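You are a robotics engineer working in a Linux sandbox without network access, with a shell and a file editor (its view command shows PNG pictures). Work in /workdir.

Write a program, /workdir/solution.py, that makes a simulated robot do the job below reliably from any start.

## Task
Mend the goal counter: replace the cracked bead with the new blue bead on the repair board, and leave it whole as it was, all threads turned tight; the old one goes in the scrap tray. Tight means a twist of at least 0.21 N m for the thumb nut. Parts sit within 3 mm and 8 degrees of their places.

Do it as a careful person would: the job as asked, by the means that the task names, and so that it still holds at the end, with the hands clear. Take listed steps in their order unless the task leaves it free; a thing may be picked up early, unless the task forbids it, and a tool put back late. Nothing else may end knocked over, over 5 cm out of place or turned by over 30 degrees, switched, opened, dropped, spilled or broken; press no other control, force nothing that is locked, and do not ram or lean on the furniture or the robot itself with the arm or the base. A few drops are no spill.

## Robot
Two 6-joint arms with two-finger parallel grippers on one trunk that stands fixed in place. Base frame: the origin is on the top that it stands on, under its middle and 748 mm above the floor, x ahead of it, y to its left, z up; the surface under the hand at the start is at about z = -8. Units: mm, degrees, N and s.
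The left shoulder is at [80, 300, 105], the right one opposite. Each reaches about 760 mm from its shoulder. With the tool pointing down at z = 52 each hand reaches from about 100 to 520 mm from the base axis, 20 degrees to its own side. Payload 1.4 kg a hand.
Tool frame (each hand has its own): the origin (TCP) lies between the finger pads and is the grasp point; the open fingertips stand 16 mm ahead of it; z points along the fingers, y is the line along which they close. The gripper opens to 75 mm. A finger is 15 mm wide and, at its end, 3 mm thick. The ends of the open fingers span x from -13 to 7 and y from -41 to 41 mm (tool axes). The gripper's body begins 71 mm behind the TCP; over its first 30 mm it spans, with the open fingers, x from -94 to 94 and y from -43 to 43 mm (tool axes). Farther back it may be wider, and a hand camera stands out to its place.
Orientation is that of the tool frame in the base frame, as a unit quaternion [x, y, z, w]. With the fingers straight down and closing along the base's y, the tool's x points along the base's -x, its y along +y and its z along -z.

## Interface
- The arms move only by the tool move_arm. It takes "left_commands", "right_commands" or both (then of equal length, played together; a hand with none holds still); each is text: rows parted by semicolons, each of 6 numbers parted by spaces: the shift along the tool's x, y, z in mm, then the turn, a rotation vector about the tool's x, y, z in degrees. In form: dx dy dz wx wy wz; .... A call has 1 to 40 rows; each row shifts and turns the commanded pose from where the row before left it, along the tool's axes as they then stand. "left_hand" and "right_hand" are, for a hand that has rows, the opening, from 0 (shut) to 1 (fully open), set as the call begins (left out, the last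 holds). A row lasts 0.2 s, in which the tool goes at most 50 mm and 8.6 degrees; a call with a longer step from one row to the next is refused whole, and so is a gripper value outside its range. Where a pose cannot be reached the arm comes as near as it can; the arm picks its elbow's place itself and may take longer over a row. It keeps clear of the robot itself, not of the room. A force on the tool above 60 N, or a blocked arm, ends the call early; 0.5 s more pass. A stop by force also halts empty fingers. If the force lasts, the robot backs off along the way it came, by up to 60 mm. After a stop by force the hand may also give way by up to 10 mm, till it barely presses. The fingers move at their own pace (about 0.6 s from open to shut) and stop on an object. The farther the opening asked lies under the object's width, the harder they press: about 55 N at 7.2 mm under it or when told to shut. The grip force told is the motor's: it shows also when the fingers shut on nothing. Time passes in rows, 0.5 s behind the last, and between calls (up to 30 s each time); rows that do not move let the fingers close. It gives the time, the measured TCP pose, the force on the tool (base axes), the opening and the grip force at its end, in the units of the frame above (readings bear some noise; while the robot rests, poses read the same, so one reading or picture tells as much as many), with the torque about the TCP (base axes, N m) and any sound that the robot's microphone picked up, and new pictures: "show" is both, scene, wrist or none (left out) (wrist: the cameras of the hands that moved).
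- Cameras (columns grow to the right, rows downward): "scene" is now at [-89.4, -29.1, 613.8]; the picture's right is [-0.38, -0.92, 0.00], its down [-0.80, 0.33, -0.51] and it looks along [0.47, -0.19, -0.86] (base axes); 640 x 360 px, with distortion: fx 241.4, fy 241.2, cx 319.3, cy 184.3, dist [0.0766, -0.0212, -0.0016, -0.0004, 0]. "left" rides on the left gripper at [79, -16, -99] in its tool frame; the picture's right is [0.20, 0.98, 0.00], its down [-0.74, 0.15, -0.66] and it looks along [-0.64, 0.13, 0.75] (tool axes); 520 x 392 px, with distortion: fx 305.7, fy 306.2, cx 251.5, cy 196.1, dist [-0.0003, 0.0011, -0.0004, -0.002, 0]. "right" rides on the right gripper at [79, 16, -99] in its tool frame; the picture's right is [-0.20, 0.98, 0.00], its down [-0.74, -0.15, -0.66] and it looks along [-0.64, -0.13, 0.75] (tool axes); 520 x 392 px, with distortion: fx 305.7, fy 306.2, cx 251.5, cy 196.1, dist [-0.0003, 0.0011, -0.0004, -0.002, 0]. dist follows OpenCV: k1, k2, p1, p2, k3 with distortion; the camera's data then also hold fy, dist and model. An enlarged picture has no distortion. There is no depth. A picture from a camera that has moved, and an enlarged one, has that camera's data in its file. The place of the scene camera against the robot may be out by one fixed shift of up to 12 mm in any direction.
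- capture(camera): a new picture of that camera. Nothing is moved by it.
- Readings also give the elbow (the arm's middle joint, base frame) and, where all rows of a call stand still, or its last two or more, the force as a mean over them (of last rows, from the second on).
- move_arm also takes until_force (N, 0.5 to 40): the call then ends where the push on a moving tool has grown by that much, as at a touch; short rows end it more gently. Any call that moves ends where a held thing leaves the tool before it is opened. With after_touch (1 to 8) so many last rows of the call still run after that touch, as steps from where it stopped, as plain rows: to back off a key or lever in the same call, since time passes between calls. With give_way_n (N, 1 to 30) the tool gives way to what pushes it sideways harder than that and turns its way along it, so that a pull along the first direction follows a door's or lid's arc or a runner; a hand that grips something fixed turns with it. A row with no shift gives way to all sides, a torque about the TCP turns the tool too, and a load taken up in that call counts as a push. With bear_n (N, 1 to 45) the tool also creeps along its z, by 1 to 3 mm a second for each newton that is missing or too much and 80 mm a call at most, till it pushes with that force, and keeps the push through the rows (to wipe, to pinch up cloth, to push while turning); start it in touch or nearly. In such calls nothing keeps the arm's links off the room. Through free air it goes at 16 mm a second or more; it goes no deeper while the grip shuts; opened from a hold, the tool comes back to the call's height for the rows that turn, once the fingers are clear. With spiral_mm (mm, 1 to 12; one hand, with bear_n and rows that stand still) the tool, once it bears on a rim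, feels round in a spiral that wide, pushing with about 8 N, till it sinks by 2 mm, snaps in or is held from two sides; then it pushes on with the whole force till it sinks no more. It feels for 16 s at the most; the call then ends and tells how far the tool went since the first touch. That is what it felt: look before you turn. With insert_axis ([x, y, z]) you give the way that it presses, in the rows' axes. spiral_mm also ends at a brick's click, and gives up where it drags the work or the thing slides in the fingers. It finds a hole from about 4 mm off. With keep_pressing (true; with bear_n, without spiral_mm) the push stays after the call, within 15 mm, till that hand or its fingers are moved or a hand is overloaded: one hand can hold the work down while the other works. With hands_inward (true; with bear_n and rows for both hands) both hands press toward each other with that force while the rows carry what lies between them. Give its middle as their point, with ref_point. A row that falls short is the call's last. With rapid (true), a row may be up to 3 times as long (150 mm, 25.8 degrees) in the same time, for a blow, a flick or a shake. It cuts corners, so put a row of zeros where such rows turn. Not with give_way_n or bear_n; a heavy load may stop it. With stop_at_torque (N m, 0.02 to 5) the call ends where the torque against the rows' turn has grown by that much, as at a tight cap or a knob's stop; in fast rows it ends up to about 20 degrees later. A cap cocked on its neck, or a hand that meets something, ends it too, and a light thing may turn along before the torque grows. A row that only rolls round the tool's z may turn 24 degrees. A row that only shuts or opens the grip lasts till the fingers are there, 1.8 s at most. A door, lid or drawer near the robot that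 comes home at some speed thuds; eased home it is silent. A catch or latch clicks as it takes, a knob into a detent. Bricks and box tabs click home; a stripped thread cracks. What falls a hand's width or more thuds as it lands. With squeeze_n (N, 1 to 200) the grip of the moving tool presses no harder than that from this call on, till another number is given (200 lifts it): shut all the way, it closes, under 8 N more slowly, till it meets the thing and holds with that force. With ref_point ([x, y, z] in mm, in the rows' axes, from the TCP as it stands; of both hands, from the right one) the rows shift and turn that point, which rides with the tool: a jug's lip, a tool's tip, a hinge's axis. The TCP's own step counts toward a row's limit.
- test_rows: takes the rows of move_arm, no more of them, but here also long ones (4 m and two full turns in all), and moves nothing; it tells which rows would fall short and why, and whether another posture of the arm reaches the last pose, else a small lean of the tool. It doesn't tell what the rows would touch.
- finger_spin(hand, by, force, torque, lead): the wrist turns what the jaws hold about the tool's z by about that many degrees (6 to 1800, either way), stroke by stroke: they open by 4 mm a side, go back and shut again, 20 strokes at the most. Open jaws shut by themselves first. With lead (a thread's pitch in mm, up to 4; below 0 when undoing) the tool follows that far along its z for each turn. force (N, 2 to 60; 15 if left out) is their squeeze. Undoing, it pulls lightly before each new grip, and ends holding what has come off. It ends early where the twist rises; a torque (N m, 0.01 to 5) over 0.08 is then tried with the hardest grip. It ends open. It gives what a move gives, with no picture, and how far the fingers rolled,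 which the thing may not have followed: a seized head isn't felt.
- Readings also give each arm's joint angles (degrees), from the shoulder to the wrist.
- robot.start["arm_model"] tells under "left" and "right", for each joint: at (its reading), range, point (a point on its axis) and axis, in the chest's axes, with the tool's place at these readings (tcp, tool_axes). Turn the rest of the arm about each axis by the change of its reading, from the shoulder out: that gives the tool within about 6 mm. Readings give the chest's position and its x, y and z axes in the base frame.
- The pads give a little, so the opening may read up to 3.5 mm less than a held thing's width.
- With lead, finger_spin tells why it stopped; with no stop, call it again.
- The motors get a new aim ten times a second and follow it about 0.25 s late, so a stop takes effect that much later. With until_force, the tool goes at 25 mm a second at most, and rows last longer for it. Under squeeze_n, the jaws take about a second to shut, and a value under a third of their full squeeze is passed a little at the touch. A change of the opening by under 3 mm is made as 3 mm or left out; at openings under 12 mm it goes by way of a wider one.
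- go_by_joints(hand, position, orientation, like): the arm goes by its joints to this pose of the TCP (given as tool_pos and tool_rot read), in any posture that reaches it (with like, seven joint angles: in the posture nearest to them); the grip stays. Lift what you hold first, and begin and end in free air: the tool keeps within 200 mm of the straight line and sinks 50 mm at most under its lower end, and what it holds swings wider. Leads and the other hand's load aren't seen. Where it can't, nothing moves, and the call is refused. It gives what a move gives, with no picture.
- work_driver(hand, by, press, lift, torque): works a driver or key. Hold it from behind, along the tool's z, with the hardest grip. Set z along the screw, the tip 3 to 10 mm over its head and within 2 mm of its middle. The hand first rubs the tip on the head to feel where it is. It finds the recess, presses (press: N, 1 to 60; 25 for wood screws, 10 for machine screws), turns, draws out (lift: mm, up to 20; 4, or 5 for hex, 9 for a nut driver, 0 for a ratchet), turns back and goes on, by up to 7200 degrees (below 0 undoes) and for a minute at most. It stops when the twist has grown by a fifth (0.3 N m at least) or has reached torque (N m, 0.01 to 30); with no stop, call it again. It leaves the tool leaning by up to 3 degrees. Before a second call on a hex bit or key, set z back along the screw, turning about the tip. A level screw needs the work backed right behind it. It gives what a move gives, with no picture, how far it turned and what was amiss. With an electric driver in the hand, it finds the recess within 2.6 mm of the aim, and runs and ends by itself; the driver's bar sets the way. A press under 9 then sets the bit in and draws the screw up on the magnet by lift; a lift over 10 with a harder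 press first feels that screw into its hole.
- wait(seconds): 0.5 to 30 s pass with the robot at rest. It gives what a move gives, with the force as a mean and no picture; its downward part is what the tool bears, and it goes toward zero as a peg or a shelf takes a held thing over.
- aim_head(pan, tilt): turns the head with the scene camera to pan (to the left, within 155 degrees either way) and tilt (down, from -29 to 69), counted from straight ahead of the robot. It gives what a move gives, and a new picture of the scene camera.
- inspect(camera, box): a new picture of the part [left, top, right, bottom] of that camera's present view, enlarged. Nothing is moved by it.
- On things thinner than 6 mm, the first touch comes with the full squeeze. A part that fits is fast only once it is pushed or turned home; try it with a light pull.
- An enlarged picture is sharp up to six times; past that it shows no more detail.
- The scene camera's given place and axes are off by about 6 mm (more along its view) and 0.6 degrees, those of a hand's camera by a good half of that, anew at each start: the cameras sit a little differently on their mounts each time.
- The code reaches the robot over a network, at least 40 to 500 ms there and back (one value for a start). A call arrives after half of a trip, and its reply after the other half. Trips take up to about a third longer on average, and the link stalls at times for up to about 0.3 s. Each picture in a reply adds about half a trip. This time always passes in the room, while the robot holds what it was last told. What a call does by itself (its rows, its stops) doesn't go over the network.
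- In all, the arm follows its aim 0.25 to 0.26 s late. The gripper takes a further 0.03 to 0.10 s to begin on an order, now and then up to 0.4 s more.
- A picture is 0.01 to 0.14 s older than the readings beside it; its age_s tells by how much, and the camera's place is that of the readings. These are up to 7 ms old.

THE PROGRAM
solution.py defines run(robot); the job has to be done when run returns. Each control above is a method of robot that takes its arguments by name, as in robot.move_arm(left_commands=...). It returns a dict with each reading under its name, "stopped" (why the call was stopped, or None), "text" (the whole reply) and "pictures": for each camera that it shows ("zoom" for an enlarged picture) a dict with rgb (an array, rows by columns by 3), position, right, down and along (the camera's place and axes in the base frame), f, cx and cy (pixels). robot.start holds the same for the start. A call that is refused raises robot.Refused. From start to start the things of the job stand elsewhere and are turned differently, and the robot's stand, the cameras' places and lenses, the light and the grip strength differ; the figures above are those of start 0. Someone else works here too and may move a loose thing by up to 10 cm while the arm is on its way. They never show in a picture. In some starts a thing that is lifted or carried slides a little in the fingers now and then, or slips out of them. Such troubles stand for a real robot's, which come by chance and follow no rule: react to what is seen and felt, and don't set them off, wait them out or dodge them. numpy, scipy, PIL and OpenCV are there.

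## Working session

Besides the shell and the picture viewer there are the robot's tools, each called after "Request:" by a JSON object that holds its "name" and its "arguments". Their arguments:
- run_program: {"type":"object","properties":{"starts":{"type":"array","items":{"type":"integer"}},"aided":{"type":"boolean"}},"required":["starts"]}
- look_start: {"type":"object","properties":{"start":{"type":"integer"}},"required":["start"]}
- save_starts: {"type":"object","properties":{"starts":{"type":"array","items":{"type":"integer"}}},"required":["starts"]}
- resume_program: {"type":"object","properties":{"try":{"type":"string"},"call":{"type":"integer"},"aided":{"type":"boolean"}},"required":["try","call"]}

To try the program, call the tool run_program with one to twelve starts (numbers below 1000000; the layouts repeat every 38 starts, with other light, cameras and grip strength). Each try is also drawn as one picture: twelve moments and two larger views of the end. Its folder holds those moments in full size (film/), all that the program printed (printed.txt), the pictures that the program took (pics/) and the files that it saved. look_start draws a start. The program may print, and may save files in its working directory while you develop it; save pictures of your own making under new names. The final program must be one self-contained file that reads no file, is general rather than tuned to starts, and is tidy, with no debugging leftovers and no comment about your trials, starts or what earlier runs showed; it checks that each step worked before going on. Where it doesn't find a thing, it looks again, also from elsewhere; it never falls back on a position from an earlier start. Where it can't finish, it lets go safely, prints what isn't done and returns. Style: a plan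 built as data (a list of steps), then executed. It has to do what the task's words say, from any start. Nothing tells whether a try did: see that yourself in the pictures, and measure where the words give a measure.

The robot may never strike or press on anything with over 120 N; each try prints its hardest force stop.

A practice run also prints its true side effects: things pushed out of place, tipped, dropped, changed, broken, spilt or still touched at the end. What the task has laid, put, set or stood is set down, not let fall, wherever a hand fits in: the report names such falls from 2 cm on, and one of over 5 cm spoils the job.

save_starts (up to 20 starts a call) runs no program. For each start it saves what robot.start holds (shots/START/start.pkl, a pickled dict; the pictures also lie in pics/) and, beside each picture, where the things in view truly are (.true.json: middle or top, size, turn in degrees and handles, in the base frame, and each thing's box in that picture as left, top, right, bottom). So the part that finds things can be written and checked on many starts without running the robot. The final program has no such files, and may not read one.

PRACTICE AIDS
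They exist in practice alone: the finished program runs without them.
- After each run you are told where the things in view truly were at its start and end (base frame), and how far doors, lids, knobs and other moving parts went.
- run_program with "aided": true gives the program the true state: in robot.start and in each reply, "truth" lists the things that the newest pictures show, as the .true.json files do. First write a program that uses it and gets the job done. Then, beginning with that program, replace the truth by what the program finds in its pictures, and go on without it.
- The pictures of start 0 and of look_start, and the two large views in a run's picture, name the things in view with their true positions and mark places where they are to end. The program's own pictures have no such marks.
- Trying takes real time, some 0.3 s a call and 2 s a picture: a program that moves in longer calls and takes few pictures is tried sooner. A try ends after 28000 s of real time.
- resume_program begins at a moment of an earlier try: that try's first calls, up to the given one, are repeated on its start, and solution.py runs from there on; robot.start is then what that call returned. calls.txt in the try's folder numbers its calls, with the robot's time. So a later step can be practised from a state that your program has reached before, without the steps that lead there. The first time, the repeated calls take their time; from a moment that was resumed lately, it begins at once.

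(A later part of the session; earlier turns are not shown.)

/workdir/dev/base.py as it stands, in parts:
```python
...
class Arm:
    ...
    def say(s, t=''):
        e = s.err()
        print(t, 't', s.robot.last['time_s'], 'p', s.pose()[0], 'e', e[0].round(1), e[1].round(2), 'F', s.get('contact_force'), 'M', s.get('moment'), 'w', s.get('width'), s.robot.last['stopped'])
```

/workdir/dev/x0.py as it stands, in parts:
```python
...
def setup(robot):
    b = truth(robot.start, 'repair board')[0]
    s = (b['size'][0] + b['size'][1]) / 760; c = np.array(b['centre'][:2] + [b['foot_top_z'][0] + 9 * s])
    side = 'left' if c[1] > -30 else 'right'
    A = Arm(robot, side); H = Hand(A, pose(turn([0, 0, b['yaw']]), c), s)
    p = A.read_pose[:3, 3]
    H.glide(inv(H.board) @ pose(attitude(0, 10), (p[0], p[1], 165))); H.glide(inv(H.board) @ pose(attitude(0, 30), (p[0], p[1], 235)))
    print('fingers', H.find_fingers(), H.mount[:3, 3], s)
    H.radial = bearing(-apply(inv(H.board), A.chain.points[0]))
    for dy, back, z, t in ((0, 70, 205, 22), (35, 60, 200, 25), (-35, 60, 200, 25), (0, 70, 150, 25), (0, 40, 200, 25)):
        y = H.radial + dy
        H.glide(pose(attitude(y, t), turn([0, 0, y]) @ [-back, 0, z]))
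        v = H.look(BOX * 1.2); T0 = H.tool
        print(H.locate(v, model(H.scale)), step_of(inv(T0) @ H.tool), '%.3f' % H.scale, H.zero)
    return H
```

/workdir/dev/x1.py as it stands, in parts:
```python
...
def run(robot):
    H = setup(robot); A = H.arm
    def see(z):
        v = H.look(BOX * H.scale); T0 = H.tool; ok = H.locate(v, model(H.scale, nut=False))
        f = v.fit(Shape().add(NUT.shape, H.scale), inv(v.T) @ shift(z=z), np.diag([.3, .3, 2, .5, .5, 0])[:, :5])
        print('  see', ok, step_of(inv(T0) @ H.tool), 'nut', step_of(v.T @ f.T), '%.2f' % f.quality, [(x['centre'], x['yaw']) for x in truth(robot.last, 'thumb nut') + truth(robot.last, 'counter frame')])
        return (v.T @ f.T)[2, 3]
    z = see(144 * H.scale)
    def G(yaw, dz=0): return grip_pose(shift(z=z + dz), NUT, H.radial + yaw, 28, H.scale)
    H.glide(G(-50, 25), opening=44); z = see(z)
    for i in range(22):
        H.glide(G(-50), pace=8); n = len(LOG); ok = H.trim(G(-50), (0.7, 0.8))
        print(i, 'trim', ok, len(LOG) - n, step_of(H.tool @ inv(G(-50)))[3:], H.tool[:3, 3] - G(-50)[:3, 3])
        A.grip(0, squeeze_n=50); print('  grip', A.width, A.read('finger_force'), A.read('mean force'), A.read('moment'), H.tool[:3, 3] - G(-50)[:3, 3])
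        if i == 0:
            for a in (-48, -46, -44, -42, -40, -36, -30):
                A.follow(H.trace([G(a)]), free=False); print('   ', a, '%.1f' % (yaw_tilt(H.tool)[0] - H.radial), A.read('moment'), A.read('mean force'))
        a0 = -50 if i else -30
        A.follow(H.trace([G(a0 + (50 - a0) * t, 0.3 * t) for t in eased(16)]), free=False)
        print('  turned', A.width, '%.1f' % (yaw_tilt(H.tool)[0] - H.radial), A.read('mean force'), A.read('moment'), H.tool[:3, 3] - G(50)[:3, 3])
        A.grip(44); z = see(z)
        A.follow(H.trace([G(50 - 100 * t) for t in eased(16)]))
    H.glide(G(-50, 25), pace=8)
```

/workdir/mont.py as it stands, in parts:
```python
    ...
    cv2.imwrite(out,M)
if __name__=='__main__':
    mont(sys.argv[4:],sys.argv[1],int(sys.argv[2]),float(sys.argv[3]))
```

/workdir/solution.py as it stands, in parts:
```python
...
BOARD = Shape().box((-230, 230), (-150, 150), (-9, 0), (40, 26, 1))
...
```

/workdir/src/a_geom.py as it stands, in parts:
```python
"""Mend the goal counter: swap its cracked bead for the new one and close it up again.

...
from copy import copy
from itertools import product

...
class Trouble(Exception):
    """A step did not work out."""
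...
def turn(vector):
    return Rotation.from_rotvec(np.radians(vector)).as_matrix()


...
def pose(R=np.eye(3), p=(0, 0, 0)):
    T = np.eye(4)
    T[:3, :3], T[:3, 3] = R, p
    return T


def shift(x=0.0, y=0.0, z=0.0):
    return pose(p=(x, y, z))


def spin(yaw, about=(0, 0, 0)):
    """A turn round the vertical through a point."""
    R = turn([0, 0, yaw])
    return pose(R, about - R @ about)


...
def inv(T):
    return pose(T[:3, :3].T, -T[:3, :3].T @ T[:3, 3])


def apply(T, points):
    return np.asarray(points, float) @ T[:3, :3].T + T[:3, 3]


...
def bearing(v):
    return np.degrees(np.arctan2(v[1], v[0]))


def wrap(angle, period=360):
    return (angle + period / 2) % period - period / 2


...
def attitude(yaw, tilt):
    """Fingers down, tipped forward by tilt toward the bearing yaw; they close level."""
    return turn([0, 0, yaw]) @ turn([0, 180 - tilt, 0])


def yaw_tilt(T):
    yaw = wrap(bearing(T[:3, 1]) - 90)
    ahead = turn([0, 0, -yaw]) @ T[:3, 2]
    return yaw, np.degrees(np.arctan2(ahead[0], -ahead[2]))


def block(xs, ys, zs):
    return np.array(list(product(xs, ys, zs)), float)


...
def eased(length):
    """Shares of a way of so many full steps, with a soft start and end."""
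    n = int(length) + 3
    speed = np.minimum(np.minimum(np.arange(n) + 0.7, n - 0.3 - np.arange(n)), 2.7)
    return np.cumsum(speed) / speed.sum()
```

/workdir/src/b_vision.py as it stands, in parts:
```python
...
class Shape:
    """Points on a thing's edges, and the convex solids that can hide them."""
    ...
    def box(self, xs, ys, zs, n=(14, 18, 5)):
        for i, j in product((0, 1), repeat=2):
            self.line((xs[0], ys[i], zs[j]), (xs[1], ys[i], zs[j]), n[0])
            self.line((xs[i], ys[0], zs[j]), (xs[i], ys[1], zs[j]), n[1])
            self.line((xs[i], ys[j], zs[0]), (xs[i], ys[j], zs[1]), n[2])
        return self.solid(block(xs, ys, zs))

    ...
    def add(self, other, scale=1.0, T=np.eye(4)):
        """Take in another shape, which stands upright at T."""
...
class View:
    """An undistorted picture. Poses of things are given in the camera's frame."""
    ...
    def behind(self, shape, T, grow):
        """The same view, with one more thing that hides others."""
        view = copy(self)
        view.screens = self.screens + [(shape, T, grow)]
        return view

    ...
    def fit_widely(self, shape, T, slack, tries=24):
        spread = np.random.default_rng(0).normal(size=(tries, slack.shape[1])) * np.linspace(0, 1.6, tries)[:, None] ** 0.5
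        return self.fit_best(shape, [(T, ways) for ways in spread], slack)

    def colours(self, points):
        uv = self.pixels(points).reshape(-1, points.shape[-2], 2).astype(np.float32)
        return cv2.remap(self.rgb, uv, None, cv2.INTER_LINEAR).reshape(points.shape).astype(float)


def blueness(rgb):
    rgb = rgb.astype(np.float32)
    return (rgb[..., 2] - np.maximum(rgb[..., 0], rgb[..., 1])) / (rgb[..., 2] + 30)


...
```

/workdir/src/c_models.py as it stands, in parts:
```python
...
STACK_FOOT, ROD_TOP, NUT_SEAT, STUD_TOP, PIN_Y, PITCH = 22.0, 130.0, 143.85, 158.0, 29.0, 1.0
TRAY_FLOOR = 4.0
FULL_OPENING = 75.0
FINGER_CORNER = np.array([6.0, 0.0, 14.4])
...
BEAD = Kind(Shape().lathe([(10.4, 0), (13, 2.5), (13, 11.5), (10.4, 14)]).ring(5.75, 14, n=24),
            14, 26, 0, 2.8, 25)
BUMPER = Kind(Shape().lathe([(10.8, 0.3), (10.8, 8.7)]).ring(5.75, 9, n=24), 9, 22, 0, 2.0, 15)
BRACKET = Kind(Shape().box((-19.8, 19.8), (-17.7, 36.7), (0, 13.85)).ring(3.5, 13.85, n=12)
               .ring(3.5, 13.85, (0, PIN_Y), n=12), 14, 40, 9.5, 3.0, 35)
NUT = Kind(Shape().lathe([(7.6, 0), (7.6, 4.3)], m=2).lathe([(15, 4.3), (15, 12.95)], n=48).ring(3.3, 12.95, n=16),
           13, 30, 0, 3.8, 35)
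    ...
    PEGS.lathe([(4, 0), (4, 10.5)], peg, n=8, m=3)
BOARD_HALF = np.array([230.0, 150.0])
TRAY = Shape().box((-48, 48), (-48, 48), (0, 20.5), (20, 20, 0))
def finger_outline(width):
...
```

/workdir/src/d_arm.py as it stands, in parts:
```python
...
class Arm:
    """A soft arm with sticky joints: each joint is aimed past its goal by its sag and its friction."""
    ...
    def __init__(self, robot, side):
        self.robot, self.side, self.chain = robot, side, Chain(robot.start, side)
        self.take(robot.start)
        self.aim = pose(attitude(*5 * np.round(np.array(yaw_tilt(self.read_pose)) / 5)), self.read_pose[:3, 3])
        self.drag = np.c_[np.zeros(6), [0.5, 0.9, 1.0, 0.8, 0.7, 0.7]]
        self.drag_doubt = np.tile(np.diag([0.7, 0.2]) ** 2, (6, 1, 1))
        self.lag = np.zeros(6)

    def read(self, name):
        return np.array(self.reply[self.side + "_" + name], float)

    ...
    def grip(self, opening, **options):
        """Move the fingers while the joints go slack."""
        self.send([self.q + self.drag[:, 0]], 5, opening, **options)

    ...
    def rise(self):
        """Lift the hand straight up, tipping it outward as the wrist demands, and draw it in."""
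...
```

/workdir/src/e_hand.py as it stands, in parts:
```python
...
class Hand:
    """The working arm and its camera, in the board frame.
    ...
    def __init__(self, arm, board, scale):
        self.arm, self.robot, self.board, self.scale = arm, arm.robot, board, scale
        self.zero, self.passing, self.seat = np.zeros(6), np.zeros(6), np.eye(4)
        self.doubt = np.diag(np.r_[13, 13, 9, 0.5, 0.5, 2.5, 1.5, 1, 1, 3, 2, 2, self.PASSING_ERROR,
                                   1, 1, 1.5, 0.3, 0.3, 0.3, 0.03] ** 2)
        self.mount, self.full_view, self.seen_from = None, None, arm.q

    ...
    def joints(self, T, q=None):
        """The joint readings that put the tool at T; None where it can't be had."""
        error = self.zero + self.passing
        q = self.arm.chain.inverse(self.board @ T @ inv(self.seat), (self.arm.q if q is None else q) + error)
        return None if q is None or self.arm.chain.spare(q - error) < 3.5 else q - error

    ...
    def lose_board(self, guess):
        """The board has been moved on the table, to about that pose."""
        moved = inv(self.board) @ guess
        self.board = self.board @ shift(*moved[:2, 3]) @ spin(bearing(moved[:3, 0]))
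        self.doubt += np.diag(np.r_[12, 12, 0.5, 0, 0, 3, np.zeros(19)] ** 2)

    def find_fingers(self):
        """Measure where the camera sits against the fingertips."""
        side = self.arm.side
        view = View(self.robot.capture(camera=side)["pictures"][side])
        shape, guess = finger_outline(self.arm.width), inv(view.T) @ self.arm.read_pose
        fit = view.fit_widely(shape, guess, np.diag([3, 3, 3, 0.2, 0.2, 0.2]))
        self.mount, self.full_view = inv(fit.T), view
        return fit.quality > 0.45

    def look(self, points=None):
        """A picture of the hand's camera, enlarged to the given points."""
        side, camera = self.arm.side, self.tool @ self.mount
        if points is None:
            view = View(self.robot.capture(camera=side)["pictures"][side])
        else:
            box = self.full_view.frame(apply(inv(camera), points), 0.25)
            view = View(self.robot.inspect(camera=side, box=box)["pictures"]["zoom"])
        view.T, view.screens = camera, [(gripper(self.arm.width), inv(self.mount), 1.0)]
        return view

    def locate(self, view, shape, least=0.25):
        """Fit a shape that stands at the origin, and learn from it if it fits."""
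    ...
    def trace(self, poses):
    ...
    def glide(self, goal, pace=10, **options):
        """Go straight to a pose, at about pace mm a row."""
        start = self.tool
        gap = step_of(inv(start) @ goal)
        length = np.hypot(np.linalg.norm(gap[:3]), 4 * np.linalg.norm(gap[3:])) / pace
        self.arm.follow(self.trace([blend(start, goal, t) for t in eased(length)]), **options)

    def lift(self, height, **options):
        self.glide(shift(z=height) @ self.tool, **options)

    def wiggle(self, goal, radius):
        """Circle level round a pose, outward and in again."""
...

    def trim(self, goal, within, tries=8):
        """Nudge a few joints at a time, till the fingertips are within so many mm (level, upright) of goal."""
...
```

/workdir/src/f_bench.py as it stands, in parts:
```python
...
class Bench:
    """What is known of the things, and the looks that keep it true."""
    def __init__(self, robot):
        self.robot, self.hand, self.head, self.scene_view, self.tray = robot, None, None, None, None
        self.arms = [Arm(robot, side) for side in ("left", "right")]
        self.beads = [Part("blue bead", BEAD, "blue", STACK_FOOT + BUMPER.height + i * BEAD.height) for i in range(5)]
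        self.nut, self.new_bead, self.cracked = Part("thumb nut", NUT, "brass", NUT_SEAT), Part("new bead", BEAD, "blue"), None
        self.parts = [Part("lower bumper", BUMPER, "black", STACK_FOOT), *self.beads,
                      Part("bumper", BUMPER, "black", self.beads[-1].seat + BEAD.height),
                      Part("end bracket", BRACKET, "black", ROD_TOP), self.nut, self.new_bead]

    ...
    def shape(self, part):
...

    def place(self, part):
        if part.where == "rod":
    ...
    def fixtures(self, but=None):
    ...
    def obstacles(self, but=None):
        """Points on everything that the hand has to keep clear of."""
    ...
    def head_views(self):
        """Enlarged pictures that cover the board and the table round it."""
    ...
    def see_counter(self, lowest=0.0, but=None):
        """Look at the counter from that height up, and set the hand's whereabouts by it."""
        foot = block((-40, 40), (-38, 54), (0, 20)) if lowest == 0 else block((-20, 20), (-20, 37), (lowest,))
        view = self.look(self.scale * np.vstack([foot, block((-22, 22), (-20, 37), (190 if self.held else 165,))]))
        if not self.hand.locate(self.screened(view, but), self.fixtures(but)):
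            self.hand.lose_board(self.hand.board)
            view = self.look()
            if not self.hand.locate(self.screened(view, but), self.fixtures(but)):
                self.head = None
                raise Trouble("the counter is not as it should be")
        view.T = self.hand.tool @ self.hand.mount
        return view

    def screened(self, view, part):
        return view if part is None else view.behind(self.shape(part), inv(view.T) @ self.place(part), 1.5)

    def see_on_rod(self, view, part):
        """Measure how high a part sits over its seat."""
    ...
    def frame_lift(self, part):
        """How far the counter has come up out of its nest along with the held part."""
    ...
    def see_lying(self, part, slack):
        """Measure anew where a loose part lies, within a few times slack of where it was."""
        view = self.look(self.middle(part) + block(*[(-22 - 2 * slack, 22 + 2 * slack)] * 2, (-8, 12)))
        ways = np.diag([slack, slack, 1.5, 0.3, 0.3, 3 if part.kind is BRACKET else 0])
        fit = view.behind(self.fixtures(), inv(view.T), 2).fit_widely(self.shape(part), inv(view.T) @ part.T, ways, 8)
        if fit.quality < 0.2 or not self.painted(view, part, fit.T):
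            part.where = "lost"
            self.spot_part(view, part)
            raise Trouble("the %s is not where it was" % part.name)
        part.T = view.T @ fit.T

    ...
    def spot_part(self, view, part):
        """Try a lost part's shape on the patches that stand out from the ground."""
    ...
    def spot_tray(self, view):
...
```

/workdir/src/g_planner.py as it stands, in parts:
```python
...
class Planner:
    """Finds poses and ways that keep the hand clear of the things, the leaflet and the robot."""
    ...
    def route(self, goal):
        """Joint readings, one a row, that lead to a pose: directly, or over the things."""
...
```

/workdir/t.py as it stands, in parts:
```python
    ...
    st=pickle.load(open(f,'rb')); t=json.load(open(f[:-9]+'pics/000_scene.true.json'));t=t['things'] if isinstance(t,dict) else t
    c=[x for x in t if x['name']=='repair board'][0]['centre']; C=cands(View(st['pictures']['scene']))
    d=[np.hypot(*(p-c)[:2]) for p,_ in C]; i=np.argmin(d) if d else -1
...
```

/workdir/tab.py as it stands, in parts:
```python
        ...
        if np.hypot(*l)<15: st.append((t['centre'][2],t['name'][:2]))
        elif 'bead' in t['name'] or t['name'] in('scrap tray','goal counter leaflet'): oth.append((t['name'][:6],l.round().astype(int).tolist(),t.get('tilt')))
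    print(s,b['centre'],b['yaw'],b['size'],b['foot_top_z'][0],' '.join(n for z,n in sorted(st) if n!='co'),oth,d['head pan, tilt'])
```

```bash
cd /workdir && cat > src/h_job.py <<'E'
# ---------------------------------------------------------------- the skills

HOVER = 30.0
THREAD_TURNS = 6.0
LIGHT_SQUEEZE, FULL_SQUEEZE = 9, 200
TWIST_WANTED = 0.36


class Job:
    """The skills that the plan calls. Each may be called again after a Trouble, and goes on from what is so."""

    def __init__(self, robot):
        self.bench, self.shunned = Bench(robot), []

    @property
    def hand(self):
        return self.bench.hand

    @property
    def arm(self):
        return self.hand.arm

    @property
    def top(self):
        return STUD_TOP * self.bench.scale

    def opening(self, part):
        return part.kind.width * self.bench.scale + 12

    def holds(self, part):
        return self.arm.width > 0.6 * part.kind.width and self.arm.read("finger_force") > 3

    def pinch(self, part, T, tilt):
        """The tool's pose that pinches a part at T, coming from the part's -y side."""
        R = attitude(90, tilt)
        return T @ pose(R, (0, part.kind.middle * self.bench.scale - 2.2, part.kind.pinch) - R @ FINGER_CORNER)

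    def travel(self, goal, opening=None):
        self.arm.follow(Planner(self.bench, opening or self.arm.width).route(goal), opening=opening)

    def take(self, part, T):
        self.arm.grip(0, squeeze_n=part.kind.squeeze)
        if not self.holds(part):
            raise Trouble("the fingers missed the %s" % part.name)
        part.where, part.T = "hand", inv(self.hand.tool) @ T

    # getting to know the bench

    def raise_arms(self):
        for arm in self.bench.arms:
            if arm.read_pose[2, 3] < 240:
                arm.rise()

    def find_counter(self):
        self.bench.find_counter()

    def stand_back(self, aside=0):
        """Hold the hand high and near its foot, out of the head's view."""
        foot = self.arm.chain.points[0]
        yaw = aside * np.sign(foot[1])
        self.travel(inv(self.hand.board) @ pose(attitude(yaw, 40), (*(foot + turn([0, 0, yaw]) @ [260, 0, 0])[:2], 290)))

    def face(self, point, aside, back, height):
        """Go where the hand's camera sees a point; aside turns that place round the point."""
        options = []
        for more, nearer, tilt in product((0, 20, -20, 40, -40), (0, 25, 50, 75), (12, 20, 27, 34)):
            yaw = self.hand.outward(point) + aside + more
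            T = pose(attitude(yaw, tilt), point + turn([0, 0, yaw]) @ [nearer - back, 0, height])
            options.append((abs(more) / 10 + nearer / 10 + tilt / 5, [T], T))
        goal = Planner(self.bench, FULL_OPENING).best(options, 15, 20)
        if goal is not None:
            self.travel(goal, None if self.bench.held else FULL_OPENING)
        return goal is not None

    def learn_hand(self):
        """Look at the counter from several sides, which tells where the hand truly is."""
        fingers_seen, looks = False, 0
        for aside, back, height in ((0, 85, 225), (45, 50, 205), (-45, 50, 205), (-20, 85, 110), (25, 85, 130)):
            if self.face(np.zeros(3), aside, back, height):
                fingers_seen = fingers_seen or self.hand.find_fingers()
                if fingers_seen and looks:
                    self.bench.see_counter()
                looks += fingers_seen and (looks > 0 or self.bench.get_bearings(self.bench.look()))
        if looks < 3:
            raise Trouble("the hand's camera doesn't make out the counter")

    def read_beads(self):
        """Tell the white bead and the cracked one, which is faded and has dark lines, from the sound blue ones."""
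        bench = self.bench
        view = bench.see_counter()
        facing = np.radians(bearing(view.T[:3, 3]) + np.linspace(-60, 60, 40))
        blues = []
        for bead in bench.beads:
            wall = [(13 * np.cos(a), 13 * np.sin(a), bead.seat + z) for a in facing for z in range(4, 11)]
            blues.append(blueness(view.colours(apply(inv(view.T), bench.scale * np.array(wall)))).mean())
        white, cracked, sound = np.argsort(blues)[:3]
        if blues[sound] - blues[cracked] < 0.05:
            self.face(np.zeros(3), 0, 85, 120)
            raise Trouble("the cracked bead doesn't stand out")
        bench.beads[white].name, bench.beads[white].paint = "white bead", "white"
        bench.cracked = bench.beads[cracked]
        bench.cracked.name, bench.cracked.paint = "cracked bead", "faded"
        bench.new_bead.seat = bench.cracked.seat

    def views(self):
        """Ever more views of the board: by the head, with the arm here and there, then by the hand."""
        yield from islice(self.bench.head_views(), 2)
        for aside in (-35, 40):
            self.stand_back(aside)
            yield from self.bench.head_views()
        for x, y in product((-160, -70, 150), (-110, -20, 80)):
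            if self.face(np.array([x, y, 0.0]), 0, 40, 110):
                yield self.bench.look()

    def find(self, part):
        if part.where == "lost" and not any(self.bench.spot_part(view, part) for view in self.views()):
            raise Trouble("the %s is nowhere to be seen" % part.name)

    def find_tray(self):
        if not any(map(self.bench.spot_tray, self.views())):
            raise Trouble("the scrap tray is nowhere to be seen")

    # loose parts

    def pick_up(self, part):
        bench, hand, opening = self.bench, self.hand, self.opening(part)
        self.find(part)
        for _ in range(4):
            was, outward, options = bench.middle(part), hand.outward(bench.middle(part)), []
            yaws = [bearing(part.T[:3, 1])] if part.kind is BRACKET else outward + np.arange(-110, 111, 10)
            for yaw, (tilt, cost) in product(yaws, ((32, 0), (28, 1), (24, 3), (12, 25), (0, 26), (-10, 30))):
                T = self.pinch(part, shift(*part.T[:2, 3]) @ spin(yaw - 90), tilt)
                options.append((cost + abs(wrap(yaw - outward)) / 15, [T, shift(z=HOVER) @ T], (yaw, tilt)))
            choice = Planner(bench, opening, part).best(options, 2, 10)
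            if choice is None:
                raise Trouble("the hand can't get at the %s" % part.name)
            yaw, tilt = choice
            self.travel(self.pinch(part, shift(*part.T[:2, 3], HOVER) @ spin(yaw - 90), tilt), opening)
            bench.see_lying(part, 4)
            if np.linalg.norm((bench.middle(part) - was)[:2]) < 3:
                break
        lying = shift(*part.T[:3, 3]) @ spin((bearing(part.T[:3, 1]) if part.kind is BRACKET else yaw) - 90)
        hand.glide(self.pinch(part, lying, tilt), pace=8)
        hand.trim(self.pinch(part, lying, tilt), (1.4, 1.0), 5)
        self.take(part, lying)
        hand.lift(HOVER, rest=1)

    def set_down(self, part, spots, floor, leans):
        """Bring the held part over the best of the spots (cost, place); gives its pose when it is down."""
        options, middle = [], self.bench.middle(part, np.eye(4))
        for (cost, spot), aside, lean in product(spots, (0, 25, -25, 50, -50, 75, -75), leans):
            lower_edge = part.kind.width * 0.4 * np.sin(np.radians(abs(lean)))
            T = (shift(*spot, floor + lower_edge) @ spin(self.hand.outward(spot) + aside - 90)
                 @ pose(turn([-lean, 0, 0])) @ shift(y=-middle[1]))
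            tool = T @ inv(part.T)
            options.append((cost + abs(aside) / 8 + abs(lean) / 2, [tool, shift(z=HOVER) @ tool], T))
        T = Planner(self.bench, self.opening(part)).best(options, 6, 18)
        if T is None:
            raise Trouble("there is no place to set the %s down" % part.name)
        self.travel(shift(z=HOVER) @ T @ inv(part.T))
        return T

    def let_down(self, part, T, where):
        """Lower the part till it bears, let go, and see that it lies there."""
        self.hand.glide(shift(z=-3) @ T @ inv(part.T), pace=7, free=False, rest=3)
        down = self.bench.place(part)
        if down[2, 3] > T[2, 3] + 5:
            self.shunned.append(T[:3, 3])
            raise Trouble("something is in the way of the %s" % part.name)
        self.arm.grip(self.opening(part))
        part.where, part.T = where, shift(*down[:2, 3], TRAY_FLOOR * (where == "tray")) @ spin(bearing(down[:3, 0]))
        self.hand.lift(HOVER)
        self.bench.see_lying(part, 3)

    def park(self, part):
        bench, spots = self.bench, []
        taken = np.vstack([bench.obstacles(), *self.shunned])[:, :2]
        others = np.array([bench.middle(other)[:2] for other in bench.parts if other.where in ("board", "rod")])
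        for spot in bench.scale * block(range(-190, 191, 10), range(-110, 101, 10), (0,))[:, :2]:
            gap = np.linalg.norm(taken - spot, axis=1).min() - (part.kind.width / 2 + 1.5 * part.kind.middle)
            reach = np.linalg.norm(spot - self.hand.foot[:2])
            if gap > 16 and np.linalg.norm(others - spot, axis=1).min() > 58 and 190 < reach < 480:
                spots.append((np.hypot(*spot) / 40 + abs(reach - 310) / 25 - min(gap, 30) / 5, spot))
        T = self.set_down(part, sorted(spots, key=lambda spot: spot[0])[:150], 0, (0,))
        bench.get_bearings(bench.look())
        self.let_down(part, T, "board")

    def fetch(self, part):
        if part.where == "rod":
            (self.unscrew if part.kind is NUT else self.draw_off)(part)
        elif part.where != "hand":
            self.pick_up(part)

    def set_aside(self, part):
        self.find(part)
        if part.where != "board":
            self.fetch(part)
            self.park(part)

    def scrap(self, part):
        bench = self.bench
        self.fetch(part)
        for _ in range(4):
            was = bench.tray[:2, 3]
            T = self.set_down(part, [(0, was)], TRAY_FLOOR, (0, 7, 14, 21))
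            view = bench.look()
            bench.get_bearings(view)
            if not bench.spot_tray(view):
                self.hand.lift(60)
                self.find_tray()
            elif np.linalg.norm(bench.tray[:2, 3] - was) < 8:
                return self.let_down(part, T, "tray")
        raise Trouble("the scrap tray is not where it seemed")

    # parts on the rod

    def comes_off(self, part, height):
        """Lift the held part a little. If the light counter comes along, set it back."""
        start = self.hand.tool
        self.hand.lift(height, pace=3, free=False)
        if self.bench.frame_lift(part) < height / 3:
            self.hand.glide(shift(z=self.top + 22 - part.seat * self.bench.scale - part.rise) @ start, pace=8)
            return True
        self.hand.glide(shift(z=-1) @ start, pace=3, free=False)
        part.where = "rod"
        return False

    def draw_off(self, part):
        bench, hand, options = self.bench, self.hand, []
        over = self.top + 16 - part.seat * bench.scale
        for aside, tilt in product((0,) if part.kind is BRACKET else range(-40, 41, 8), range(28, 49, 4)):
            T = self.pinch(part, bench.place(part) @ spin(aside), tilt)
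            options.append((abs(aside) / 16 + tilt / 5, [shift(z=z) @ T for z in (0, over / 2, over + 8)], (aside, tilt)))
        choice = Planner(bench, self.opening(part), part).best(options, 0, 4)
        if choice is None:
            raise Trouble("the hand can't get at the %s" % part.name)
        aside, tilt = choice
        self.travel(self.pinch(part, shift(z=over) @ bench.place(part) @ spin(aside), tilt), self.opening(part))
        bench.see_counter()
        hand.glide(self.pinch(part, bench.place(part) @ spin(aside), tilt))
        self.check_on_rod(part, part.seat - 50)
        seated = bench.place(part) @ spin(aside)
        hand.trim(self.pinch(part, seated, tilt), (1.0, 0.9))
        self.take(part, seated)
        if not self.comes_off(part, 10):
            raise Trouble("the %s sticks" % part.name)

    def check_on_rod(self, part, lowest=0.0):
        if not self.bench.see_on_rod(self.bench.see_counter(lowest, part), part):
            part.where = "lost"
            raise Trouble("the %s is not in its place" % part.name)

    def way_down(self, part, rest):
        """The held part's turn on the rod, and how far short of its rest the hand has to let it go."""
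        options = []
        for aside, short in product((0,) if part.kind is BRACKET else range(-56, 57, 8), (0, 3, 6, 9, 12, 15)):
            heights = (rest + short, (rest + self.top) / 2, self.top + 22)
            options.append((abs(aside) / 16 + short / 2, [shift(z=z) @ spin(aside) @ inv(part.T) for z in heights], (aside, short)))
        return Planner(self.bench, self.opening(part)).best(options, 0, 4)

    def thread_on(self, part):
        """Take a loose part, bring its bore over the stud and carry it down the rod."""
        bench, hand = self.bench, self.hand
        part.rise = THREAD_TURNS * PITCH * bench.scale * (part.kind is NUT)
        rest = part.seat * bench.scale + part.rise
        self.fetch(part)
        choice = self.way_down(part, rest)
        if choice is None:
            self.park(part)
            raise Trouble("the %s has to be taken another way" % part.name)
        aside, short = choice

        def at(z):
            return shift(z=z) @ spin(aside) @ inv(part.T)

        self.travel(at(self.top + 20))
        bench.see_counter(60)
        hand.glide(at(self.top + 5), pace=5)
        bench.see_counter(95)
        hand.trim(at(self.top + 4), (1.2, 2) if part.kind in (BEAD, BUMPER) else (0.5, 1.5))
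        for z in sorted({max(z, rest - 2) for z in (self.top - 9, ROD_TOP * bench.scale - 7)}, reverse=True):
            hand.glide(at(z), pace=4, free=False, rest=2)
            for radius in (2, 3.5, None):
                if bench.place(part)[2, 3] < max(z, rest) + 3:
                    break
                if radius is None:
                    raise Trouble("the %s doesn't go on" % part.name)
                hand.wiggle(at(z), radius)
        if z > rest:
            hand.glide(at(rest + short - 0.5), pace=8, free=False, rest=2)
        part.where = "rod"

    def leave_rod(self, part):
        self.arm.grip(self.opening(part))
        self.hand.lift(self.top + 28 - self.hand.tool[2, 3])

    def put_on(self, part):
        if part.where != "rod":
            self.thread_on(part)
            self.arm.grip(self.opening(part))
            self.check_on_rod(part, part.seat - 50)
            self.hand.lift(self.top + 28 - self.hand.tool[2, 3])
        if part.rise > 1.5:
            self.draw_off(part)
            raise Trouble("the %s doesn't sit home" % part.name)

    # the thumb nut

    def nut_pose(self, nut, yaw):
        return self.pinch(nut, self.bench.place(nut) @ spin(yaw - 90), 30)

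    def reach_round(self, nut):
        """Put the open fingers round the nut; gives the bearings between which the hand can swing."""
        planner, outward, ends = Planner(self.bench, self.opening(nut), nut), self.hand.outward((0, 0)), []
        for way in (-1, 1):
            reach = 0
            while reach < 75:
                T = self.nut_pose(nut, outward + way * (reach + 5))
                if not planner.best([(0, [T, shift(z=self.top + 24 - T[2, 3] + 14) @ T], True)], 0, 0):
                    break
                reach += 5
            ends.append(outward + way * reach)
        if ends[1] - ends[0] < 30:
            raise Trouble("the hand can't swing round the nut")
        yaw = np.clip(outward + wrap(yaw_tilt(self.hand.tool)[0] - outward), *ends)
        if np.linalg.norm((self.hand.tool - self.nut_pose(nut, yaw))[:3, 3]) > 10:
            self.travel(shift(z=HOVER) @ self.nut_pose(nut, yaw), self.opening(nut))
        else:
            self.arm.grip(self.opening(nut))
        self.check_on_rod(nut, 80)
        self.hand.glide(self.nut_pose(nut, yaw), pace=8)
        return ends

    def swing(self, nut, end, climb=0.0, **options):
        """Go round the nut to a bearing, climbing by so many mm."""
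        start = end + wrap(yaw_tilt(self.hand.tool)[0] - end)
        poses = [shift(z=t * climb) @ self.nut_pose(nut, start + t * (end - start)) for t in eased(abs(end - start) / 7.8)]
        self.arm.follow(self.hand.trace(poses), fingers_first=True, **options)

    def stroke(self, nut, start, end, squeeze):
        self.swing(nut, start, opening=self.opening(nut), rest=3)
        self.hand.trim(self.nut_pose(nut, start), (1.8, 1.5), 3)
        climb = (end - start) / 360 * PITCH * self.bench.scale
        self.swing(nut, end, climb, opening=0, squeeze_n=squeeze, free=False, rest=2)
        if not self.holds(nut):
            raise Trouble("the fingers missed the nut")
        nut.rise = max(0.0, nut.rise + climb)

    def unscrew(self, nut):
        low, high = self.reach_round(nut)
        free_at = THREAD_TURNS * PITCH * self.bench.scale
        for count in range(1, int(16 * 360 / (high - low))):
            self.stroke(nut, low, high, FULL_SQUEEZE)
            if nut.rise > free_at + 0.15:
                nut.T = inv(self.hand.tool) @ self.bench.place(nut) @ spin(high - 90)
                nut.where = "hand"
                if self.comes_off(nut, 6):
                    return
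                free_at = nut.rise + 0.4
            elif count % 4 == 0:
                self.check_on_rod(nut, 80)
        raise Trouble("the nut doesn't come off")

    def screw_on(self, nut):
        """Run the nut down with a grip so light that it slips when the nut seats."""
        if nut.where != "rod":
            self.thread_on(nut)
        low, high = self.reach_round(nut)
        for count in range(1, int(12 * 360 / (high - low))):
            self.stroke(nut, high, low, LIGHT_SQUEEZE)
            if nut.rise == 0 or count % 4 == 2:
                expected = nut.rise
                self.check_on_rod(nut, 80)
                if expected == 0 and nut.rise < 0.3:
                    return
        raise Trouble("the nut doesn't run down")

    def twist(self):
        """The nut's torque against tightening, as a mean of some readings."""
        readings = []
        for _ in range(3):
            self.arm.take(self.arm.robot.wait(seconds=0.5))
            moment = self.arm.read("moment") @ self.hand.board[:3, :3]
            force = self.arm.read("contact_force") @ self.hand.board[:3, :3]
            readings.append((moment + np.cross(self.hand.tool[:3, 3] / 1000, force))[2])
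        return np.mean(readings)

    def tighten(self, nut):
        """Turn on by small steps, till the twist is well over what is asked."""
        for _ in range(6):
            low, high = self.reach_round(nut)
            start = (low + high) / 2 + 15
            self.swing(nut, start)
            self.hand.trim(self.nut_pose(nut, start), (0.9, 1.2))
            self.arm.grip(0, squeeze_n=FULL_SQUEEZE)
            held = self.hand.tool
            for angle in np.arange(1.5, 45, 1.5):
                self.arm.follow(self.hand.trace([spin(-angle) @ held]), free=False, rest=0)
                if self.twist() > TWIST_WANTED + 0.05:
                    return self.leave_rod(nut)
            self.stroke(nut, high, low, LIGHT_SQUEEZE)
        raise Trouble("the nut doesn't get tight")

    # after a trouble, and at the end

    def regroup(self):
        """Take note of a part that has left the fingers, and get the hand into free air."""
        bench, hand, part = self.bench, self.hand, self.bench.held
        if hand is None:
            return
        at_rod = np.hypot(*hand.tool[:2, 3]) < 25
        slipped = part is not None and not self.holds(part)
        if slipped:
            part.where = "rod" if at_rod and bench.place(part)[2, 3] < self.top + 25 else "lost"
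        if bench.held is None and (slipped or self.arm.read("finger_force") > 3):
            self.arm.grip(max(self.arm.width + 14, 40))
        clear = self.top + 36 if at_rod else 45
        if hand.tool[2, 3] < clear - 5:
            hand.lift(clear - hand.tool[2, 3])
        if bench.head is None:
            self.stand_back()
            bench.find_counter()
            self.learn_hand()

    def check_counter(self):
        self.face(np.zeros(3), 0, 85, 140)
        view = self.bench.see_counter()
        for part in self.bench.parts:
            if part.where == "rod" and part.seat >= self.bench.new_bead.seat:
                if not self.bench.see_on_rod(view, part) or part.rise > 1.5:
                    raise Trouble("the %s doesn't look home" % part.name)

    def give_up(self):
        for action in (self.regroup, lambda: self.bench.held and self.park(self.bench.held), self.regroup, self.stand_back):
            try:
                if self.hand:
                    action()
            except (Trouble, self.bench.robot.Refused) as trouble:
                print("While letting go:", trouble)


E
cat > src/i_plan.py <<'E'
# ---------------------------------------------------------------- the plan

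Step = namedtuple("Step", "title skill parts", defaults=[()])
ATTEMPTS = 6


def survey_plan(bench):
    return [Step("raise the arms", Job.raise_arms),
            Step("find the counter", Job.find_counter),
            Step("learn where the hand is", Job.learn_hand),
            Step("tell the beads apart", Job.read_beads),
            Step("stand back", Job.stand_back),
            Step("find the scrap tray", Job.find_tray),
            Step("find the new bead", Job.find, [bench.new_bead])]


def repair_plan(bench):
    nut = bench.nut
    above = [part for part in bench.parts if part.seat > bench.cracked.seat and part is not nut]
    return [Step("undo the thumb nut", Job.set_aside, [nut]),
            *(Step("take off the " + part.name, Job.set_aside, [part]) for part in reversed(above)),
            Step("put the cracked bead in the scrap tray", Job.scrap, [bench.cracked]),
            *(Step("put on the " + part.name, Job.put_on, [part]) for part in [bench.new_bead, *above]),
            Step("run the thumb nut down", Job.screw_on, [nut]),
            Step("tighten the thumb nut", Job.tighten, [nut]),
            Step("look the counter over", Job.check_counter),
            Step("take the hand away", Job.stand_back)]


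def execute(job, plan):
    """Do the steps in order, each till it has worked; tells whether all did."""
    for index, todo in enumerate(plan):
        for attempt in range(ATTEMPTS):
            try:
                if attempt:
                    job.regroup()
                todo.skill(job, *todo.parts)
                break
            except (Trouble, job.bench.robot.Refused) as trouble:
                print("Trying to %s: %s." % (todo.title, trouble))
        else:
            job.give_up()
            print("Not done: %s." % "; ".join(left.title for left in plan[index:]))
            return False
    return True


def run(robot):
    job = Job(robot)
    if not execute(job, survey_plan(job.bench)):
        print("The counter is not mended.")
    elif execute(job, repair_plan(job.bench)):
        print("The counter is mended.")
E
python3 - <<'E'
def sub(f,*pairs):
    s=open('/workdir/src/'+f).read()
    for a,b in zip(pairs[::2],pairs[1::2]):
        assert s.count(a)==1,(f,a,s.count(a)); s=s.replace(a,b)
    open('/workdir/src/'+f,'w').write(s)
open('/workdir/dev/sub.py','w').write('''def sub(f,*pairs):
    import glob
    f=glob.glob('/workdir/src/'+f+'*')[0] if '/' not in f else '/workdir/'+f
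    s=open(f).read()
    for a,b in zip(pairs[::2],pairs[1::2]):
        assert s.count(a)==1,(f,a,s.count(a)); s=s.replace(a,b)
    open(f,'w').write(s)
def redef(f,name,text):
    import glob,re
    f=glob.glob('/workdir/src/'+f+'*')[0]; s=open(f).read()
    m=list(re.finditer(r'^( *)def %s\\(.*\\n(?:\\1 +.*\\n|\\n(?=\\1 +\\S))*'%name,s,re.M)); assert len(m)==1,(name,len(m))
    open(f,'w').write(s[:m[0].start()]+text.lstrip('\\n')+s[m[0].end()+(not text):])
''')
sub('a_geom.py','import product','import islice, product')
sub('c_models.py','BOARD_HALF = np.array([230.0, 150.0])','BOARD = Shape().box((-230, 230), (-150, 150), (-9, 0), (40, 26, 0))')
sub('d_arm.py','''        self.lag = np.zeros(6)
''','''        self.lag = np.zeros(6)
        self.full_view = View(robot.start["pictures"][side])
        self.told_mount = inv(self.read_pose) @ self.full_view.T
''')
sub('e_hand.py','self.mount, self.full_view, self.seen_from = None, None, arm.q','self.mount, self.seen_from = arm.told_mount, arm.q',
'''        shape, guess = finger_outline(self.arm.width), inv(view.T) @ self.arm.read_pose
        fit = view.fit_widely(shape, guess, np.diag([3, 3, 3, 0.2, 0.2, 0.2]))
        self.mount, self.full_view = inv(fit.T), view
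''','''        fit = view.fit_widely(finger_outline(self.arm.width), inv(self.arm.told_mount), np.diag([3, 3, 3, 0.2, 0.2, 0.2]))
        self.mount = inv(fit.T)
''','self.full_view.frame','self.arm.full_view.frame')
sub('f_bench.py','''        if not self.hand.locate(self.screened(view, but), self.fixtures(but)):
            self.hand.lose_board(self.hand.board)
            view = self.look()
            if not self.hand.locate(self.screened(view, but), self.fixtures(but)):
                self.head = None
                raise Trouble("the counter is not as it should be")
        view.T = self.hand.tool @ self.hand.mount
        return view

    def screened(self, view, part):
        return view if part is None else view.behind(self.shape(part), inv(view.T) @ self.place(part), 1.5)
''','''        if not self.get_bearings(view, but):
            self.hand.lose_board(self.hand.board)
            view = self.look()
            if not self.get_bearings(view, but):
                self.head = None
                raise Trouble("the counter is not as it should be")
        return view

    def get_bearings(self, view, but=None):
        """Set the hand's whereabouts by what the view shows of the board and the counter, but for one part."""
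        rest = view if but is None else view.behind(self.shape(but), inv(view.T) @ self.place(but), 1.5)
        found = self.hand.locate(rest, self.fixtures(but).add(BOARD, self.scale))
        view.T = self.hand.tool @ self.hand.mount
        return found
''','''        view = self.look(self.middle(part) + block(*[(-22 - 2 * slack, 22 + 2 * slack)] * 2, (-8, 12)))
''','''        view = self.look()
        self.get_bearings(view)
''')
E
cat > dev/mock.py <<'E'
import glob,sys
for f in sorted(glob.glob('/workdir/src/*.py'))+['/workdir/dev/tools.py']: exec(compile(open(f).read(),f,'exec'))
# kinematic dry run: no vision, perfect arm
def things(k):
    out=[]
    for j in sorted(int(d.split('/')[-1]) for d in glob.glob('/workdir/shots/*')):
        if j%38==k:
            for c in ('scene','left','right'):
                t=json.load(open('/workdir/shots/%d/pics/000_%s.true.json'%(j,c))); out+=t['things'] if isinstance(t,dict) else t
    return out
def dry(k,verbose=False,bead=None,tray=None):
    st=pickle.load(open('/workdir/shots/%d/start.pkl'%k,'rb')); t=things(k); g=lambda n:[x for x in t if x['name']==n]
    b=g('repair board')[0]; s=(b['size'][0]+b['size'][1])/760; B=pose(turn([0,0,b['yaw']]),b['centre'][:2]+[b['foot_top_z'][0]+9*s])
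    class R:
        start=st
        class Refused(Exception): pass
    job=Job(R()); be=job.bench; S=dict(t=0,log=[],start=99)
    def follow(a,path,free=True,rest=4,opening=None,fingers_first=False,**o):
        S['t']+=.2*(len(path)+rest+3*fingers_first)+.7
        if S.get('rise') is a: S['start']=min(Planner(be,75).room(q) for q in [a.q]+list(path))
        a.q=np.array(path[-1])
        if opening is not None: a.width=max(opening,24)
    Arm.follow=follow; Arm.grip=lambda a,opening,**o: follow(a,[a.q],opening=opening,rest=5)
    Job.holds=lambda *a:True; Job.twist=lambda a:1; Hand.trim=lambda *a:True; Hand.find_fingers=lambda a:True
    Bench.look=Bench.see_counter=Bench.get_bearings=Bench.see_on_rod=Bench.see_lying=Bench.spot_tray=lambda *a,**k:True; Bench.frame_lift=lambda *a:0
    be.hand=Hand(min(be.arms,key=lambda arm: np.linalg.norm(arm.chain.points[0]-apply(B,(-40,0,0)))),B,s); S['rise']=be.hand.arm
    job.raise_arms(); S['rise']=None
    nb=[x for x in g('blue bead') if x['centre'][2]<25]; tr=g('scrap tray')
    be.new_bead.where='board'; be.new_bead.T=shift(*(bead or (apply(inv(B),nb[0]['centre'])[:2] if nb else (-140,-110))))
    be.tray=shift(*(tray or (apply(inv(B),tr[0]['centre'])[:2] if tr else (150,-30))))@spin(tr[0]['yaw']-b['yaw'] if tr else 0)
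    be.cracked=be.beads[2]; be.new_bead.seat=be.cracked.seat
    def best(p,options,least,ample,_b=_best):
        r=_b(p,options,least,ample); n=sys._getframe(1).f_code.co_name
        if r is not True and n!='reach_round':
            o=[o for o in options if o[2] is r]
            room=min(p.room(p.hand.joints(T)) for T in o[0][1]) if o else -1
            S['log'].append('%s:%s/%.0f'%(n[:2],None if r is None else ','.join('%.0f'%v for v in (r if isinstance(r,tuple) else r[:2,3])),room))
        return r
    Planner.best=best
    def rr(j,n): e=_rr(j,n); S['log'].append('sw%.0f'%(e[1]-e[0])); return e
    Job.reach_round=rr
    t0=time.time(); ok=execute(job,[Step('learn',Job.learn_hand),Step('b',Job.stand_back)]+repair_plan(be))
    print(k,be.hand.arm.side[0],ok,'r%.0f o%.0f st%.0f t%.0f cpu%.0f'%(np.hypot(*be.hand.foot[:2]),be.hand.outward((0,0)),S['start'],S['t'],time.time()-t0),' '.join(x for x in S['log'] if verbose or x[:2] in ('dr','wa','sw') or 'None' in x or x is [y for y in S['log'] if y[:2]=='pi'][0]))
_best=Planner.best; _rr=Job.reach_round
if __name__=='__main__':
    for k in sys.argv[2:]: dry(int(k),sys.argv[1]=='v')
E
python3 dev/mock.py v 4 0 7 6
```

```text
4 l True r305 o70 st34 t763 cpu3 fa:-29,-80/55 fa:21,-45/54 fa:-45,-21/54 fa:-55,-65/31 fa:7,-85/39 sw130 se:56,-94/18 dr:0,28/14 se:90,86/19 dr:0,28/4 se:-122,28/17 dr:0,28/6 se:-75,94/18 dr:0,28/6 se:-9,-75/20 dr:0,28/6 se:142,-28/16 pi:99,32/11 wa:0,0/6 pi:76,32/10 wa:0,0/6 pi:85,32/17 wa:0,0/5 pi:93,32/16 wa:0,0/4 pi:63,32/11 wa:0,0/13 pi:50,32/16 wa:0,0/7 sw130 sw130 fa:-29,-80/44
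Trying to put the cracked bead in the scrap tray: there is no place to set the blue bead down.Traceback (most recent call last):
  File "/workdir/dev/mock.py", line 46, in <module>
    for k in sys.argv[2:]: dry(int(k),sys.argv[1]=='v')
                           ~~~^^^^^^^^^^^^^^^^^^^^^^^^^
  File "/workdir/dev/mock.py", line 42, in dry
    t0=time.time(); ok=execute(job,[Step('learn',Job.learn_hand),Step('b',Job.stand_back)]+repair_plan(be))
                       ~~~~~~~^^^^^^^^^^^^^^^^^^^^^^^^^^^^^^^^^^^^^^^^^^^^^^^^^^^^^^^^^^^^^^^^^^^^^^^^^^^^^
  File "/workdir/src/i_plan.py", line 36, in execute
    job.regroup()
    ~~~~~~~~~~~^^
  File "/workdir/src/h_job.py", line 422, in regroup
    bench.find_counter()
    ~~~~~~~~~~~~~~~~~~^^
  File "/workdir/src/f_bench.py", line 84, in find_counter
    reply = self.robot.capture(camera="scene") if pan is None else self.robot.aim_head(pan=pan, tilt=52)
            ^^^^^^^^^^^^^^^^^^
AttributeError: 'R' object has no attribute 'capture'
```

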